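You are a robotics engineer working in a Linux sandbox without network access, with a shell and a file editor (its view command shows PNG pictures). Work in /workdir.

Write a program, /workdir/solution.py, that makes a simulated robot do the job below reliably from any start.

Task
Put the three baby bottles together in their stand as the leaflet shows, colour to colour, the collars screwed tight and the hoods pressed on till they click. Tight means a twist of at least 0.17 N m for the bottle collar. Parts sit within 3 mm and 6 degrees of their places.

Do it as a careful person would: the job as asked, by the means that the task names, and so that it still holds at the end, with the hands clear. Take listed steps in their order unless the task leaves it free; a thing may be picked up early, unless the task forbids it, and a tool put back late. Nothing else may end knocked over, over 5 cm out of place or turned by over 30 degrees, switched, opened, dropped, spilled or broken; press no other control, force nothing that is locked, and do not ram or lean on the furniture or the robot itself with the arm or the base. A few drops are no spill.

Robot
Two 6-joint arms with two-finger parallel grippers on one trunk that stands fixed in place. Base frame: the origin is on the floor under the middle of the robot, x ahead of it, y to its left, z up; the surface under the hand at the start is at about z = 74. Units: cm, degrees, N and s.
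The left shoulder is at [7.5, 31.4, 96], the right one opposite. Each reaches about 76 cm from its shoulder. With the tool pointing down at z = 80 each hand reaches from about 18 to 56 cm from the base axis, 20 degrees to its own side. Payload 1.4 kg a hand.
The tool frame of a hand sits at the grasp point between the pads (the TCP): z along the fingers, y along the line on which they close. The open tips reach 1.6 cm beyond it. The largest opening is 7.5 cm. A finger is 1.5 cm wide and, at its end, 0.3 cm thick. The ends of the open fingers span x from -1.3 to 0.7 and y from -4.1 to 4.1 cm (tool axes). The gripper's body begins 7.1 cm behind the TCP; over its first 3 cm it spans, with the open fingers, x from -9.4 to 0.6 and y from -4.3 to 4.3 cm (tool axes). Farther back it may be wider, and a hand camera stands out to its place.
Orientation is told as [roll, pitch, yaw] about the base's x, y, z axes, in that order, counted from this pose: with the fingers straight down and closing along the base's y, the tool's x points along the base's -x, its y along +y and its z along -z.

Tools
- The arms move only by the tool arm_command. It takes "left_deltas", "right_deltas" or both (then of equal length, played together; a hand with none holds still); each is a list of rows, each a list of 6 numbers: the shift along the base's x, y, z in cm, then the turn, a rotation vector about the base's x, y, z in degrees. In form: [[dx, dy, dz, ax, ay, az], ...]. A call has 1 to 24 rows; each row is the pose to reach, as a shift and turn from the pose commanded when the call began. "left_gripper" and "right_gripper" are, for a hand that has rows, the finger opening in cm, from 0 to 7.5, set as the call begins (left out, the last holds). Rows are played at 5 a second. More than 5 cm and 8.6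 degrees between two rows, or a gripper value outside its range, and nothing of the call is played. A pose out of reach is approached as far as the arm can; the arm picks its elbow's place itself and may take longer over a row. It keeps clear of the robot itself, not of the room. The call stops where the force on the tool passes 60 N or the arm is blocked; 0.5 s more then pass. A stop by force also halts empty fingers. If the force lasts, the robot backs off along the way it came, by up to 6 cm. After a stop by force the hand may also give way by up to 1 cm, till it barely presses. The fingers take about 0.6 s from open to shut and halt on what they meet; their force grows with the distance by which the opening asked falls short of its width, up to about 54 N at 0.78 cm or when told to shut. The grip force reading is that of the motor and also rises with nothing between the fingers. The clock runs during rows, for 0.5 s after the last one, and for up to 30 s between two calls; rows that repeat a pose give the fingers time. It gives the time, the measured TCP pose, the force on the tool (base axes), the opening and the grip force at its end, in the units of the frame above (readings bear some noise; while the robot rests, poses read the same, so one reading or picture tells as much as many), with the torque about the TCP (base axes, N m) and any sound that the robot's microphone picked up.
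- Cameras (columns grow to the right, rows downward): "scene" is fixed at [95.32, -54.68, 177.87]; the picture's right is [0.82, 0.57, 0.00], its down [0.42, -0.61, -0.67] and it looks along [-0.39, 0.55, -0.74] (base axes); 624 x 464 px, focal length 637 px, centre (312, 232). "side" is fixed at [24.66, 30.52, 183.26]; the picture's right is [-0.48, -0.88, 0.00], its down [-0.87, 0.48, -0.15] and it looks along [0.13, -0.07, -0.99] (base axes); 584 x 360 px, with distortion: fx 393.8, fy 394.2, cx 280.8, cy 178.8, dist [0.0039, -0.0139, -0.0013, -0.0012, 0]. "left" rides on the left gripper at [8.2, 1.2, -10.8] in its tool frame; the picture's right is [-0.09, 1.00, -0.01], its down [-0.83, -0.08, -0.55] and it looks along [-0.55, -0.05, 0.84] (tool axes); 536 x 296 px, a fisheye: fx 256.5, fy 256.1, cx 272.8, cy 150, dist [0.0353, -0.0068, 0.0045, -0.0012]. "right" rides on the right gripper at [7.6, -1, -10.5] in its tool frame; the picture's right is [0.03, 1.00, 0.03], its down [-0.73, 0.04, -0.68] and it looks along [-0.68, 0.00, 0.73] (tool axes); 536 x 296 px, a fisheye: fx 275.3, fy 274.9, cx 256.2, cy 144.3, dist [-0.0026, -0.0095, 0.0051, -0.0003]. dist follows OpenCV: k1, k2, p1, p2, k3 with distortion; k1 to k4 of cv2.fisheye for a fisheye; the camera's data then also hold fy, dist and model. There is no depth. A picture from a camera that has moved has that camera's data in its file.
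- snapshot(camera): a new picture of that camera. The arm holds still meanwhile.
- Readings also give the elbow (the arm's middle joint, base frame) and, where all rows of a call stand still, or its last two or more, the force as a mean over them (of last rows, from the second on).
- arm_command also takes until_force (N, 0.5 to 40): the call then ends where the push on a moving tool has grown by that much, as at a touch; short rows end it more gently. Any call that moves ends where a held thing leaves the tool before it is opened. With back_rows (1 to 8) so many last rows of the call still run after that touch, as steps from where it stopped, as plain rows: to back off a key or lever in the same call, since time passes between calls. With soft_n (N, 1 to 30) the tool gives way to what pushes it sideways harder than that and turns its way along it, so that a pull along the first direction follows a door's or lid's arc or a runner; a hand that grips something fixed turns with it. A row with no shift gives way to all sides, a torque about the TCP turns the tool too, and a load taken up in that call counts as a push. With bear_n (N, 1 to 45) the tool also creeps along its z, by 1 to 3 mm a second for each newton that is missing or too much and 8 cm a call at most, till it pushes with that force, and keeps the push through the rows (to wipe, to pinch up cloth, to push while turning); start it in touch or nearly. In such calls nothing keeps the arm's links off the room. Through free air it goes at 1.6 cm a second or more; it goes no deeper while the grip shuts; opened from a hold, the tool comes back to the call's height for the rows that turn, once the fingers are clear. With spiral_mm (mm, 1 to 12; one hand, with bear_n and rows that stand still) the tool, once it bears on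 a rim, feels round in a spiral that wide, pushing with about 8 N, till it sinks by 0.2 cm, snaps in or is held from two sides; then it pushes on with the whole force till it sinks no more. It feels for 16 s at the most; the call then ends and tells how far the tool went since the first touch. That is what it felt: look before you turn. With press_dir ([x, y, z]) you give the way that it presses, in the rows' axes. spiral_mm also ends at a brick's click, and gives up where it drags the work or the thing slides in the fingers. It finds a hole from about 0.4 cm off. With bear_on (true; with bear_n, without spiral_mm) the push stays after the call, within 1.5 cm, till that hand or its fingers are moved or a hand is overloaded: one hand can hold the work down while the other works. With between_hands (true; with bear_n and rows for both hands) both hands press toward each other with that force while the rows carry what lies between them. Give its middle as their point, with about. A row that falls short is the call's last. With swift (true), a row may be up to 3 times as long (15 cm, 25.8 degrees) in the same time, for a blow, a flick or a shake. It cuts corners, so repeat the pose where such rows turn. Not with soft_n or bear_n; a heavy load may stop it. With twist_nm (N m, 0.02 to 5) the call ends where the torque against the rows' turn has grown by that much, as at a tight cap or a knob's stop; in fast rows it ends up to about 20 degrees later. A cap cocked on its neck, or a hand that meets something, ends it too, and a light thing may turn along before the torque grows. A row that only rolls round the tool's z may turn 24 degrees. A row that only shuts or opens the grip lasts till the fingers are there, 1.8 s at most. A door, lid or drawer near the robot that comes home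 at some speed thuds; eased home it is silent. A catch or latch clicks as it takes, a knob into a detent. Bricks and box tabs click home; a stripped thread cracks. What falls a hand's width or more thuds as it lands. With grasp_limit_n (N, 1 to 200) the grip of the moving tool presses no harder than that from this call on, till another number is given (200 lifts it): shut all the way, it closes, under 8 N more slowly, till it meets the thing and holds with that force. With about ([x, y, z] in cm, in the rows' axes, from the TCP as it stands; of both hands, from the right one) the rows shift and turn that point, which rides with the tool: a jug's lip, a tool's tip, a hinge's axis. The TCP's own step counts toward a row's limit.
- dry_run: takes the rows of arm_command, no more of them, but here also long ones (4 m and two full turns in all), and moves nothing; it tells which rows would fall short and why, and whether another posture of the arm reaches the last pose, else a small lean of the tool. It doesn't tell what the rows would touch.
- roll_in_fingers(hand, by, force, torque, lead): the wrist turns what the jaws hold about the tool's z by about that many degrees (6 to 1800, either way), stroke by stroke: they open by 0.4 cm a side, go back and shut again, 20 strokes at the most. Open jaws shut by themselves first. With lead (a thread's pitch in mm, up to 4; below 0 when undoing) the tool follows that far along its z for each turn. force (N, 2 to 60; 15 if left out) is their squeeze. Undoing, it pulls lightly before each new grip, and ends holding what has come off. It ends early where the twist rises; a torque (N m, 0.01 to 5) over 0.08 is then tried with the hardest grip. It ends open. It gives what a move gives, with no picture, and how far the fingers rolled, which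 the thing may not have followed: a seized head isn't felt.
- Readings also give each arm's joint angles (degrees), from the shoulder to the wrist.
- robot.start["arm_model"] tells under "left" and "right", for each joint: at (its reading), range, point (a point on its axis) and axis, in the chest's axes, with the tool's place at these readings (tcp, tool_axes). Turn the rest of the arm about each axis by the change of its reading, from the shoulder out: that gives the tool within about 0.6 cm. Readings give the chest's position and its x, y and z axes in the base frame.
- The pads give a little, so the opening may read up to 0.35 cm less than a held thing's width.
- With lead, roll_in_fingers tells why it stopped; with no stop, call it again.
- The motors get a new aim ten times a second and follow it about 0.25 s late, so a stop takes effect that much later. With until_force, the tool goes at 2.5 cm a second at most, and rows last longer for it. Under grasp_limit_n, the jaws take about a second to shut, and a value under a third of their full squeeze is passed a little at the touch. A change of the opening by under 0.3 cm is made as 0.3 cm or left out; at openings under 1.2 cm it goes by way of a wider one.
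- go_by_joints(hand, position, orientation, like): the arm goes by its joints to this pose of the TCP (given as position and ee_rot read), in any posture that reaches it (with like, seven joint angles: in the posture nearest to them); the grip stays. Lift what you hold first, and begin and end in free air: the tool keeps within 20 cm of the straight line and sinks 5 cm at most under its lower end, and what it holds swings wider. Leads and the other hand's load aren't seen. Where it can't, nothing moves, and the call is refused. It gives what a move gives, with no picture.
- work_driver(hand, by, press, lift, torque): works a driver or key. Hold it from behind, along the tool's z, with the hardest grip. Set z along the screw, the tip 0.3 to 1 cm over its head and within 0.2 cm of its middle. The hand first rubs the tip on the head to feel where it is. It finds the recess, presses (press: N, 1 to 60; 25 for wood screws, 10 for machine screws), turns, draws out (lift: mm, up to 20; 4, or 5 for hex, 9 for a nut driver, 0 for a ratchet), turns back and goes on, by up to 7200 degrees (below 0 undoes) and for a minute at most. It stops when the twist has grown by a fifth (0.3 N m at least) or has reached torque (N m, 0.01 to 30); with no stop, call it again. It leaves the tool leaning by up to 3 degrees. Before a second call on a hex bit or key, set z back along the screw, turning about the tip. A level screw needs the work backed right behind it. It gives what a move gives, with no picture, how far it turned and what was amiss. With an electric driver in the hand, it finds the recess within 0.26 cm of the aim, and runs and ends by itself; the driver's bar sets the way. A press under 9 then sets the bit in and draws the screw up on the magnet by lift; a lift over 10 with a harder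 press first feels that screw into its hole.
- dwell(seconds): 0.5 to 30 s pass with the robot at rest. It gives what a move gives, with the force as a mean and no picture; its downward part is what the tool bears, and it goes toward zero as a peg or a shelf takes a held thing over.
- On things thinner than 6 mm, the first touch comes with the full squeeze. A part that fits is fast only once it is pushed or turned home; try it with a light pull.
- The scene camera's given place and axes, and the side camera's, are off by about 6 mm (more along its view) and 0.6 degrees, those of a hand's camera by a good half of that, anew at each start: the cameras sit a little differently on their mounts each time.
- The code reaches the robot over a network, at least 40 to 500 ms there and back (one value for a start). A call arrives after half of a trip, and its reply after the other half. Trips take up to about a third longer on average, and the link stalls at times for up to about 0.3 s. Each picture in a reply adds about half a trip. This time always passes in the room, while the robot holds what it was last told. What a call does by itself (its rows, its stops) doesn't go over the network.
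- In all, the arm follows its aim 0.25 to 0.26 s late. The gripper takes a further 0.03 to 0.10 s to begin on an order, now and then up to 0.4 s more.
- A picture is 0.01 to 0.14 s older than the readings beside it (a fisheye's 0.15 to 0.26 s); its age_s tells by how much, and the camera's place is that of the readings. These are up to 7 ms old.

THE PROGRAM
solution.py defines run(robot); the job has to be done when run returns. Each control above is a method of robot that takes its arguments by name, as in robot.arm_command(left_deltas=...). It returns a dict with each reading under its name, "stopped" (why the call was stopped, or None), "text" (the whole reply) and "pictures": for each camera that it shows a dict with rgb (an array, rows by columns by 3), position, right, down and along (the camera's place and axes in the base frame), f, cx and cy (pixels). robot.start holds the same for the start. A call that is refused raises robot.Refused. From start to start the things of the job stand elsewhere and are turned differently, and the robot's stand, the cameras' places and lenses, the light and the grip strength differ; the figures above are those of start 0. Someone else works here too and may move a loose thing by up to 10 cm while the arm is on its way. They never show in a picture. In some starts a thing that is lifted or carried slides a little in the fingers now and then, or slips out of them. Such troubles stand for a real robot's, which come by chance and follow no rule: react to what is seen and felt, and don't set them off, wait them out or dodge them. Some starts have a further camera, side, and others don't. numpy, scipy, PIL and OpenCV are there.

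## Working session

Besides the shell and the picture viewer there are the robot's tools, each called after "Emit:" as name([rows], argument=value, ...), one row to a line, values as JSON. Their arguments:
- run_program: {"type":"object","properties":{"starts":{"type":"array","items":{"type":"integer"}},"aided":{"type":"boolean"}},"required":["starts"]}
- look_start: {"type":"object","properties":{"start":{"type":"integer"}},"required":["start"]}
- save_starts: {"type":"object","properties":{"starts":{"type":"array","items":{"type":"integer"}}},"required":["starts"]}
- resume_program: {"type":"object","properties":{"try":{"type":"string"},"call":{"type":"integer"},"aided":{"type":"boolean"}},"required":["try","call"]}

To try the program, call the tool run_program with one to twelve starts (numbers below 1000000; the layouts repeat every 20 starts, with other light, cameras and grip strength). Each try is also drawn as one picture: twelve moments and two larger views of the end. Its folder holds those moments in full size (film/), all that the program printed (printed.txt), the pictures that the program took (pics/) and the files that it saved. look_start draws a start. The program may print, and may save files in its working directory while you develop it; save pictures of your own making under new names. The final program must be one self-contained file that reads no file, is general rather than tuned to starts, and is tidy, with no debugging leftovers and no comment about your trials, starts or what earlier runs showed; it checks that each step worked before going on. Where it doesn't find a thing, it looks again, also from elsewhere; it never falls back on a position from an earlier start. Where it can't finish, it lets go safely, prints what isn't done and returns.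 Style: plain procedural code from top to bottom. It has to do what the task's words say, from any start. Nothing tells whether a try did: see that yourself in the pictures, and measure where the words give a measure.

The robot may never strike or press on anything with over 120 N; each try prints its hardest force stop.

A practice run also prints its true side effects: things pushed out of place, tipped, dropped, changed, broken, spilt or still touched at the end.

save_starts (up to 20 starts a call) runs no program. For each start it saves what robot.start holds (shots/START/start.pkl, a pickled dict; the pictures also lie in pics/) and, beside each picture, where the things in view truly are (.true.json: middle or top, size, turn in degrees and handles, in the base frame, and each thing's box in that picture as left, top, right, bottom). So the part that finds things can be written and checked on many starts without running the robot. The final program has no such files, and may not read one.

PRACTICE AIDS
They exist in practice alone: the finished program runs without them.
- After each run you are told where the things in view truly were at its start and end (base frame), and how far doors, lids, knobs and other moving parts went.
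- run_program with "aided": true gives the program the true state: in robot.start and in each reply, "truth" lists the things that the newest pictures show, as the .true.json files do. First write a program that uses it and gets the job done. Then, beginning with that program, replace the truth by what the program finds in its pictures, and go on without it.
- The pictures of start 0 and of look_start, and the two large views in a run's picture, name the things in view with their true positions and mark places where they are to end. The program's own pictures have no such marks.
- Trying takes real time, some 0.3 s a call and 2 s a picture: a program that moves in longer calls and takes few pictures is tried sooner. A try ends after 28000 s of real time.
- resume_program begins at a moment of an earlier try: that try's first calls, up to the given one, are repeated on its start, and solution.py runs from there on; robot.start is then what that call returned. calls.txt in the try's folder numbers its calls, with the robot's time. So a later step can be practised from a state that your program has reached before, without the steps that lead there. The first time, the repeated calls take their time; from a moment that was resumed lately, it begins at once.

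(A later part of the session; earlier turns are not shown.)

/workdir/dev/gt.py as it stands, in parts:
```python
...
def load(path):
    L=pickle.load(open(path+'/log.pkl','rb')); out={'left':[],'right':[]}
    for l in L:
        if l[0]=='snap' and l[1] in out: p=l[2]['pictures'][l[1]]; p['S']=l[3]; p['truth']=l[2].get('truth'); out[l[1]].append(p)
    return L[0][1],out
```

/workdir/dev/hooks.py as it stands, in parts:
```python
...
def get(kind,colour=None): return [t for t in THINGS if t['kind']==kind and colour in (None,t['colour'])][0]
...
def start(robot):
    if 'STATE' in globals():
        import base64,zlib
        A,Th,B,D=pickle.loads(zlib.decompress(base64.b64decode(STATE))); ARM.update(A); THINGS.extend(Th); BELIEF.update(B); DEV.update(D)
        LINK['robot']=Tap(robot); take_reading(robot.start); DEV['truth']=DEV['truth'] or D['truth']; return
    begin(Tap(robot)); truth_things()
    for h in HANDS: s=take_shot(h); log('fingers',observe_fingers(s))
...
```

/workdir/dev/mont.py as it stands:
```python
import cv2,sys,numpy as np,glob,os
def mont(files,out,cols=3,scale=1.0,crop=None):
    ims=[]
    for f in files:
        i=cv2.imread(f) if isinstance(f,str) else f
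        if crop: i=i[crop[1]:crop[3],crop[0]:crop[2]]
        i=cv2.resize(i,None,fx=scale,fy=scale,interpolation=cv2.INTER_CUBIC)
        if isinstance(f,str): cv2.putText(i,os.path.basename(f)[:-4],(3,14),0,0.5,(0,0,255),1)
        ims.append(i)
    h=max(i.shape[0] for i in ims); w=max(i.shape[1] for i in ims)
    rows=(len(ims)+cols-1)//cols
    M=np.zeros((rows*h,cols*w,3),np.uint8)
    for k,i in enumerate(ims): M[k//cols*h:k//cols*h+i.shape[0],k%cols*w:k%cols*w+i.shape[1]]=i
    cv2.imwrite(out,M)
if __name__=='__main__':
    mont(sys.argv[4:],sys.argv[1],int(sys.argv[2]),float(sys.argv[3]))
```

```bash
cd /workdir && cat runs/020_start0/log.txt | sed -e 's/  */ /g' | cut -c1-330
```

```text
[498 558] see left over gsta:1.00 gbot:0.81 gtea:0.95 yven:0.90 pven:0.87 ptea:0.90 ghoo:0.86 phoo:0.99
[500 560] press 3 pink hood true [42. 37.6 15.5] yaw -26.0 tilt 0 ft [13. 17.9] collar [42. 37.6 12.7] y30 t0 left tcp [42.25 37.59 19.56] zax [ 0.14 0.03 -0.99] F [-2.6, -0.7, 2.1] M [0.03, -0.07, -0.02] w 1.96 g 0.2 lag [ 0.13 0.66 0.62 -0.39 0.22 0.04]
[501 561] press 6 pink hood true [42. 37.6 15.4] yaw -26.0 tilt 0 ft [13. 17.9] collar [42. 37.6 12.6] y30 t0 left tcp [42.26 37.61 19.52] zax [ 0.14 0.03 -0.99] F [-0.7, -0.5, 5.3] M [0.01, -0.01, -0.01] w 1.96 g 0.1 lag [ 0.05 1.47 0.97 -0.3 0.13 -0.01]
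[502 562] press 10 pink hood true [41.9 37.6 15.4] yaw -26.0 tilt 1 ft [13. 17.9] collar [42. 37.6 12.6] y30 t0 left tcp [42.2 37.61 19.41] zax [ 0.13 0.03 -0.99] F [1.5, 0.5, 9.7] M [-0.02, 0.05, -0.02] w 1.94 g 0.1 lag [ 0.01 2.5 1.49 -0.5 0.26 -0.1 ]
[503 562] !! arm_command None ['heard: snap']
[503 563] press 13 pink hood true [41.9 37.6 15.3] yaw -26.0 tilt 0 ft [12.9 17.8] collar [41.9 37.6 12.6] y30 t0 left tcp [42.19 37.69 19.29] zax [ 0.13 0.04 -0.99] F [-1.1, -1.0, 10.1] M [0.06, 0.02, -0.04] w 1.94 g 0.0 lag [ 0.1 3.13 2.16 -0.77 0.14 -0.12]
[504 564] press 16 pink hood true [41.9 37.6 15.3] yaw -26.0 tilt 0 ft [12.9 17.8] collar [41.9 37.6 12.6] y30 t0 left tcp [42.16 37.72 19.22] zax [ 0.13 0.04 -0.99] F [0.2, 0.5, 14.7] M [0.01, 0.06, -0.04] w 1.94 g 0.1 lag [-0.01 4.05 2.53 -0.95 0.37 -0.11]
[505 565] press 20 pink hood true [41.9 37.6 15.3] yaw -26.0 tilt 0 ft [12.9 17.8] collar [41.9 37.6 12.6] y30 t0 left tcp [42.16 37.72 19.17] zax [ 0.13 0.04 -0.99] F [1.4, 0.8, 19.3] M [0.05, 0.1, -0.03] w 1.94 g 0.1 lag [-0.03 4.92 3.44 -1.42 0.56 -0.11]
[506 566] press 25 pink hood true [41.9 37.6 15.3] yaw -26.0 tilt 0 ft [12.9 17.8] collar [41.9 37.6 12.6] y30 t0 left tcp [42.15 37.75 19.09] zax [ 0.12 0.04 -0.99] F [-0.9, -0.3, 24.1] M [-0.02, 0.07, -0.06] w 1.94 g 0.0 lag [ 0.12 6.07 4.4 -1.94 0.49 -0.19]
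[507 567] press 30 pink hood true [41.9 37.6 15.3] yaw -26.0 tilt 0 ft [12.9 17.7] collar [41.9 37.6 12.6] y30 t0 left tcp [41.99 37.75 18.61] zax [ 0.11 0.04 -0.99] F [-1.3, -1.0, 26.2] M [0.04, 0.06, 0.08] w 1.94 g 0.1 lag [-0.04 6.99 4.71 -2.2 0.64 -0.14]
[508 568] press 35 pink hood true [41.9 37.6 15.3] yaw -26.0 tilt 0 ft [12.9 17.7] collar [41.9 37.6 12.6] y30 t0 left tcp [42. 37.77 18.48] zax [ 0.11 0.04 -0.99] F [-0.9, -0.5, 32.8] M [0.01, 0.01, -0.03] w 1.94 g 0.0 lag [ 0.03 8.58 5.79 -3.26 0.69 -0.23]
[509 569] press 40 pink hood true [41.9 37.6 15.3] yaw -26.0 tilt 0 ft [12.9 17.7] collar [41.9 37.6 12.6] y30 t0 left tcp [42. 37.81 18.43] zax [ 0.11 0.04 -0.99] F [1.3, -0.6, 37.8] M [0.04, 0.09, 0.03] w 1.94 g 0.1 lag [ 0.05 9.96 6.61 -3.88 0.65 -0.16]
[510 570] press 45 pink hood true [41.9 37.6 15.3] yaw -26.0 tilt 0 ft [12.9 17.7] collar [42. 37.6 12.6] y30 t0 left tcp [41.98 37.84 18.35] zax [ 0.11 0.05 -0.99] F [1.1, -1.0, 42.8] M [0.0, 0.05, 0.01] w 1.94 g 0.0 lag [-0.13 11.14 7.48 -4.43 0.7 -0.17]
[511 570] see left pressed gsta:X0.27 gbot:0.58 gtea:X0.32 yven:X0.14 pven:X0.19 ptea:X0.22 phoo:X0.29
[514 575] see left after gsta:1.00 gbot:0.89 gtea:0.94 yven:0.86 pven:0.89 ptea:0.90 ghoo:0.85 phoo:1.00
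[514 575] [41.95 37.65 13.01] pink hood true [42. 37.6 15.4] yaw -26.0 tilt 0 ft [12.9 17.8]
[516 577] see right a gsta:1.00 gtea:1.00 ptea:0.90 ghoo:1.00 ycol:0.97 yhoo:1.00
[518 578] see right b gtea:0.95 ptea:0.87 ghoo:1.00 ycol:0.99 yhoo:1.00
[521 580] see right c ptea:0.78 ghoo:0.74 ycol:0.96 yhoo:1.00
[522 584] 3 right tcp [ 48.97 -16.96 2.6 ] zax [ 0.19 0.06 -0.98] F [2.7, 0.8, 2.8] M [-0.02, 0.06, 0.04] w 4.21 g 4.9 lag [ 0.2 0.36 0.45 -0.18 -0.63 0.11]
[523 586] 5 right tcp [ 48.97 -16.96 2.6 ] zax [ 0.19 0.06 -0.98] F [1.8, 1.8, 2.0] M [0.04, 0.13, 0.0] w 4.21 g 5.4 lag [ 0.2 0.36 0.45 -0.18 -0.63 0.11]
[524 588] 8 right tcp [ 48.97 -16.96 2.6 ] zax [ 0.19 0.06 -0.98] F [2.0, 1.5, 2.6] M [0.03, 0.07, 0.02] w 4.21 g 5.4 lag [ 0.2 0.36 0.45 -0.18 -0.63 0.11]
[525 591] 12 right tcp [ 48.95 -16.96 2.59] zax [ 0.19 0.06 -0.98] F [-2.2, -0.6, 0.8] M [0.06, 0.01, -0.01] w 4.07 g 9.1 lag [ 0.19 0.4 0.38 -0.14 -0.63 0.12]
[526 593] 16 right tcp [ 48.97 -16.96 2.6 ] zax [ 0.19 0.06 -0.98] F [2.7, 0.0, 2.5] M [0.03, 0.05, 0.0] w 3.98 g 11.3 lag [ 0.2 0.37 0.46 -0.19 -0.63 0.11]
[527 595] 25 right tcp [ 48.97 -16.95 2.6 ] zax [ 0.19 0.06 -0.98] F [1.8, 0.1, 2.4] M [0.07, 0.09, 0.02] w 3.83 g 21.6 lag [ 0.18 0.36 0.47 -0.2 -0.63 0.12]
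[528 597] 40 right tcp [ 48.96 -16.96 2.6 ] zax [ 0.19 0.06 -0.98] F [-2.3, -0.8, 2.1] M [0.09, 0.0, 0.06] w 3.78 g 29.7 lag [ 0.19 0.38 0.42 -0.16 -0.63 0.11]
[530 600] right tcp [ 48.83 -17.1 14.52] zax [ 0.18 0.06 -0.98] F [-1.8, -0.2, -3.3] M [0.09, -0.09, -0.02] w 6.59 g 0.1 lag [ 0. -0.76 -1.09 0.99 -0.19 0.06]
[531 601] gbj right tcp [ 48.81 -17.09 14.46] zax [ 0.18 0.06 -0.98] F [-3.2, -0.3, -0.9] M [0.02, -0.06, 0.01] w 6.59 g 0.2 lag [-0.13 -0.08 -0.06 0.04 0.01 0.03]
[532 602] right tcp [ 39.95 -19.96 14.88] zax [ 0.16 0.05 -0.99] F [5.3, 2.3, 0.3] M [0.05, 0.06, 0.01] w 6.59 g 0.1 lag [-0.23 -1.05 0.93 -0.93 -0.36 -0.26]
[533 604] right tcp [ 46.09 -14.15 20.06] zax [ 0.27 0.16 -0.95] F [-7.3, -4.6, -3.4] M [0.07, -0.12, -0.04] w 6.59 g 0.1 lag [ 0.28 0.47 -0.3 0.36 0.66 0.29]
[534 605] right tcp [ 39.84 -19.87 14.83] zax [ 0.16 0.05 -0.99] F [5.6, 2.4, 0.5] M [0.03, 0.15, 0.06] w 6.59 g 0.1 lag [-0.37 -0.91 0.63 -0.76 -0.46 -0.18]
[535 606] right tcp [ 45.99 -14.06 20.1 ] zax [ 0.27 0.16 -0.95] F [-6.7, -3.4, -1.7] M [0.02, -0.09, -0.07] w 6.59 g 0.0 lag [ 0.13 0.81 -0.73 0.64 0.6 0.28]
[535 606] DONE
```

```bash
cd /workdir
python3 - <<'EOF'
import pickle,json,glob,numpy as np
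for s in range(20):
    if s==8: continue
    S=pickle.load(open(f'shots/{s}/start.pkl','rb'))
    T=json.load(open(f'shots/{s}/pics/000_scene.true.json'))['things']
    names=set()
    ex=[]
    for f in glob.glob(f'shots/{s}/pics/*.true.json'):
        for t in json.load(open(f))['things']:
            if t['name'] not in ('bottle collar','bottle hood','latex teat','vent tube','vented baby bottle','bottle stand') and t['name'] not in names: names.add(t['name']); ex.append((t['name'],t.get('centre'),t.get('size'),t.get('yaw')))
    st=[t for t in T if t['name']=='bottle stand'][0]
    print(s,S['left_position'],S['right_position'],'tilts',set(t['tilt'] for t in T),st['centre'],st['yaw'],ex)
EOF
```

```text
0 [22.73, 50.48, 96.48] [27.06, -6.74, 101.53] tilts {0} [43.0, 29.2, 75.7] -83.0 []
1 [25.96, 46.28, 96.79] [30.2, -13.08, 96.98] tilts {0} [45.0, 19.5, 76.0] -111.0 []
2 [34.66, 19.41, 95.84] [31.44, -11.13, 95.91] tilts {0} [44.4, 17.1, 75.0] -93.0 []
3 [25.62, 47.2, 99.42] [30.67, -30.14, 99.5] tilts {0} [41.1, 20.5, 76.1] -100.0 []
4 [22.3, 50.42, 96.88] [29.24, -41.67, 96.84] tilts {0} [45.9, 29.1, 76.1] -100.0 []
5 [25.99, 46.32, 97.34] [29.8, -14.82, 97.43] tilts {0} [42.7, 12.9, 76.6] -99.0 []
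6 [28.69, 16.98, 100.47] [30.98, -12.18, 96.11] tilts {0} [47.7, 21.3, 75.2] -129.0 []
7 [35.2, 24.5, 95.84] [26.81, -6.35, 98.94] tilts {0} [48.4, 19.2, 75.0] -103.0 []
9 [26.24, 46.6, 100.44] [30.25, -14.26, 97.27] tilts {0} [47.2, 15.3, 76.4] -116.0 []
10 [24.52, 48.37, 96.76] [31.6, -10.38, 96.84] tilts {0} [39.7, 22.9, 76.0] -105.0 []
11 [26.28, 46.52, 99.84] [35.03, -18.29, 96.24] tilts {0} [49.7, 20.5, 75.3] -80.0 []
12 [26.56, 45.83, 95.73] [34.96, -18.81, 95.86] tilts {0} [47.5, 20.5, 75.0] -131.0 []
13 [31.15, 54.05, 95.89] [32.13, -8.99, 95.79] tilts {0} [47.6, 21.5, 74.9] -78.0 []
14 [26.49, 7.6, 97.3] [29.07, -16.18, 102.86] tilts {0} [51.5, 17.5, 76.5] -144.0 []
15 [27.27, 44.7, 96.46] [30.68, -29.97, 96.5] tilts {0} [47.8, 18.1, 75.6] -86.0 []
16 [35.82, 26.84, 97.01] [32.06, -8.92, 97.06] tilts {0} [46.4, 23.0, 76.1] -109.0 []
17 [31.52, 11.84, 95.71] [32.8, -22.03, 95.77] tilts {0} [43.9, 12.5, 74.9] -116.0 []
18 [24.61, 48.42, 102.74] [26.77, -6.1, 99.6] tilts {0} [43.2, 26.5, 76.6] -81.0 []
19 [26.16, 46.24, 95.8] [30.36, -14.04, 96.04] tilts {0} [47.2, 18.6, 75.1] -90.0 []
```

Emit:
save_starts(starts=[20,21,22,23,28])

```text
shots/20: start.pkl, pics/000_scene.true.json, pics/000_right.true.json, pics/000_left.true.json, pics/000_side.true.json
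shots/21: start.pkl, pics/000_scene.true.json, pics/000_right.true.json, pics/000_left.true.json, pics/000_side.true.json
shots/22: start.pkl, pics/000_scene.true.json, pics/000_right.true.json, pics/000_left.true.json, pics/000_side.true.json
shots/23: start.pkl, pics/000_scene.true.json, pics/000_right.true.json, pics/000_left.true.json, pics/000_side.true.json
shots/28: start.pkl, pics/000_scene.true.json, pics/000_right.true.json, pics/000_left.true.json, pics/000_side.true.json
```

```bash
cd /workdir && python3 - <<'EOF'
import pickle,json,glob,numpy as np
for s in (0,20,1,21,2,22,3,23,28):
    S=pickle.load(open(f'shots/{s}/start.pkl','rb'))
    T=json.load(open(f'shots/{s}/pics/000_scene.true.json'))['things']
    print(s,S['left_position'],S['right_position'],' '.join('%s(%.0f,%.0f)%s'%(t['name'].split()[-1][:3],*t['centre'][:2],t['tilt'] or '') for t in T),T[0]['centre'][2],T[0]['yaw'])
EOF
python3 dev/mont.py tmp/m.jpg 3 0.9 shots/{0,20,28,1,21,14}/pics/000_scene.png
```

```text
0 [22.73, 50.48, 96.48] [27.06, -6.74, 101.53] sta(43,29) bot(32,44) tub(41,53) tea(56,-4) bot(29,55) tub(41,59) tea(33,-2) bot(26,64) tub(41,66) tea(50,6) col(41,8) hoo(58,-12) col(45,-4) hoo(49,-17) col(39,-14) hoo(33,6) 75.7 -83.0
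20 [22.84, 50.44, 96.42] [28.7, -41.85, 96.26] sta(43,29) bot(32,44) tub(41,53) tea(56,-4) bot(29,55) tub(41,59) tea(33,-2) bot(26,64) tub(41,66) tea(50,6) col(41,8) hoo(58,-12) col(45,-4) hoo(49,-17) col(39,-14) hoo(33,6) 75.7 -83.0
1 [25.96, 46.28, 96.79] [30.2, -13.08, 96.98] sta(45,20) bot(35,66) tub(46,49) tea(29,10) bot(29,44) tub(46,62) tea(31,-8) bot(31,52) tub(46,55) tea(32,-14) col(41,-9) hoo(50,3) col(37,-17) hoo(57,-2) col(42,-1) hoo(51,-7) 76.0 -111.0
21 [26.06, 46.38, 99.23] [29.99, -13.52, 96.97] sta(45,20) bot(35,66) tub(46,49) tea(29,10) bot(29,44) tub(46,62) tea(31,-8) bot(31,52) tub(46,55) tea(32,-14) col(41,-9) hoo(50,3) col(37,-17) hoo(57,-2) col(42,-1) hoo(51,-7) 76.0 -111.0
2 [34.66, 19.41, 95.84] [31.44, -11.13, 95.91] sta(44,17) bot(43,51) tub(60,44) tea(33,-6) bot(46,42) tub(58,57) tea(36,-12) bot(32,29) tub(59,51) tea(30,-18) col(45,-9) hoo(56,-5) col(46,-2) hoo(52,-22) col(41,-25) hoo(57,7) 75.0 -93.0
22 [25.92, 46.38, 95.81] [30.6, -13.0, 95.88] sta(44,17) bot(43,51) tub(60,44) tea(33,-6) bot(46,42) tub(58,57) tea(36,-12) bot(32,29) tub(59,51) tea(30,-18) col(45,-9) hoo(56,-5) col(46,-2) hoo(52,-22) col(41,-25) hoo(57,7) 75.0 -93.0
3 [25.62, 47.2, 99.42] [30.67, -30.14, 99.5] sta(41,20) bot(35,60) tub(46,61) tea(30,8) bot(26,33) tub(44,55) tea(30,2) bot(22,50) tub(42,49) tea(31,-18) col(38,-1) hoo(53,-14) col(44,-20) hoo(59,4) col(41,-8) hoo(56,-4) 76.1 -100.0
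23 [25.8, 47.28, 96.84] [30.67, -30.14, 96.93] sta(41,20) bot(35,60) tub(46,61) tea(30,8) bot(26,33) tub(44,55) tea(30,2) bot(22,50) tub(42,49) tea(31,-18) col(38,-1) hoo(53,-14) col(44,-20) hoo(59,4) col(41,-8) hoo(56,-4) 76.1 -100.0
28 [24.86, 48.07, 96.81] [30.88, -29.88, 96.99] sta(49,23) bot(37,55) tub(53,63) tea(29,1) bot(24,34) tub(60,52) tea(35,-4) bot(30,52) tub(56,57) tea(34,-18) col(42,-6) hoo(40,1) col(31,9) hoo(63,-18) col(40,-17) hoo(50,-9) 76.0 -93.0
```

View /workdir/tmp/m.jpg

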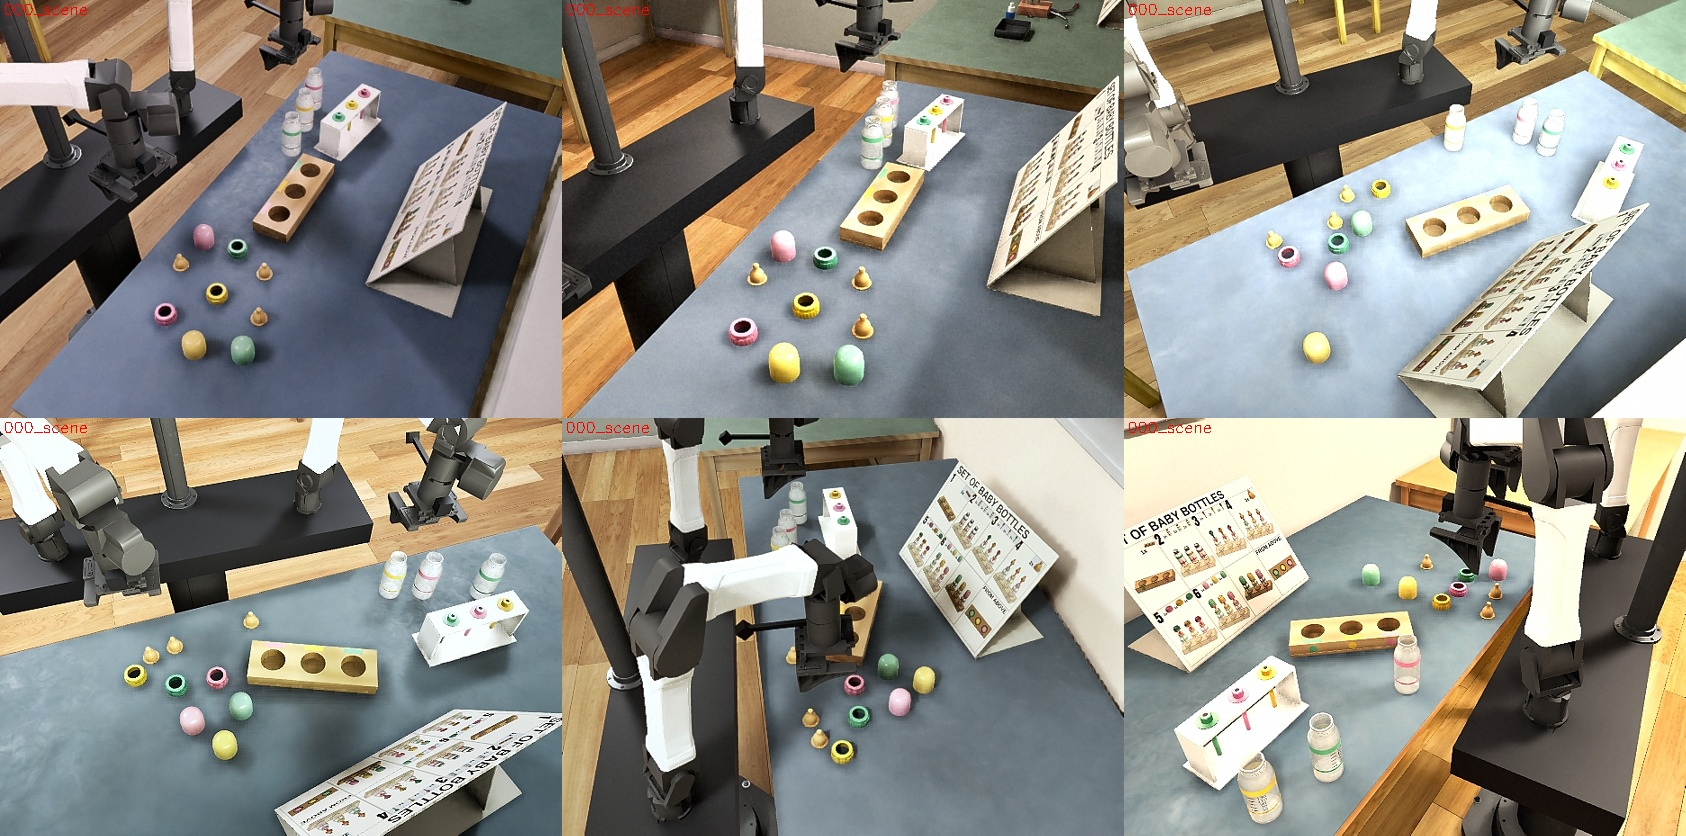

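```bash
cd /workdir && cat > tmp/b.py <<'EOF'
import pickle,json,cv2,numpy as np,itertools,sys
sys.path.insert(0,'dev'); from mont import mont
ims=[]
for s in (20,28,14,1):
    S=pickle.load(open(f'shots/{s}/start.pkl','rb')); P=S['pictures']['scene']; im=cv2.resize(P['rgb'][...,::-1],None,fx=1.5,fy=1.5)
    R=np.c_[P['right'],P['down'],P['along']]
    def pr(x): c=(np.array(x)-P['position'])@R; return tuple(np.round(1.5*(c[:2]/c[2]*P['f']+[P['cx'],P['cy']])).astype(int))
    def box(c,h,yaw,col):
        A=np.array([[np.cos(yaw),-np.sin(yaw),0],[np.sin(yaw),np.cos(yaw),0],[0,0,1]]); C=list(itertools.product((-1,1),repeat=3))
        for a in C:
            for b in C:
                if np.abs(np.subtract(a,b)).sum()==2: cv2.line(im,pr(c+A@(np.array(a)*h)),pr(c+A@(np.array(b)*h)),col,1)
    box(np.array([2,0,86.5]),np.array([10,38,2.5]),0,(0,0,255))
    T=json.load(open(f'shots/{s}/pics/000_scene.true.json'))['things']; V=np.array([t['centre'] for t in T if t['name']=='vent tube']); z=T[0]['foot_top_z'][0]
    d=V[V[:,1].argmax()]-V[V[:,1].argmin()]; c=V.mean(0); yaw=np.arctan2(d[1],d[0])
    box(np.r_[c[:2],z+5],np.array([10.5,2.5,5]),yaw,(0,0,255)); box(np.r_[c[:2],z],np.array([10.5,4,0]),yaw,(255,0,0))
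    for x in (20,60,70,80): cv2.line(im,pr([x,-30,z]),pr([x,70,z]),(0,255,0),1)
    for y in (-30,70): cv2.line(im,pr([20,y,z]),pr([80,y,z]),(0,255,0),1)
    ims.append(im)
mont(ims,'tmp/m.jpg',2)
t=pickle.load(open('runs/020_start0/tape.pkl','rb'))
print([x for e in t for x in e[2].get('truth') or [] if 'drying' in x['name']][:1])
print(set(x['name'] for e in t for x in e[2].get('truth') or []))
print([ (k,v) for e in t if 'snap' in e[2]['text'] for k,v in e[2].items() if 'heard' in k])
EOF
python3 tmp/b.py
```

```text
[{'name': 'drying stand', 'centre': [41.1, 59.2, 79.0], 'size': [22.0, 9.0, 10.0], 'yaw': -92.0, 'tilt': 0, 'foot_top_z': [74.0, 84.0]}]
{'latex teat', 'leaflet', 'bottle stand', 'vented baby bottle', 'bottle collar', 'vent tube', 'bottle hood', 'drying stand'}
[('heard', 'snap')]
```

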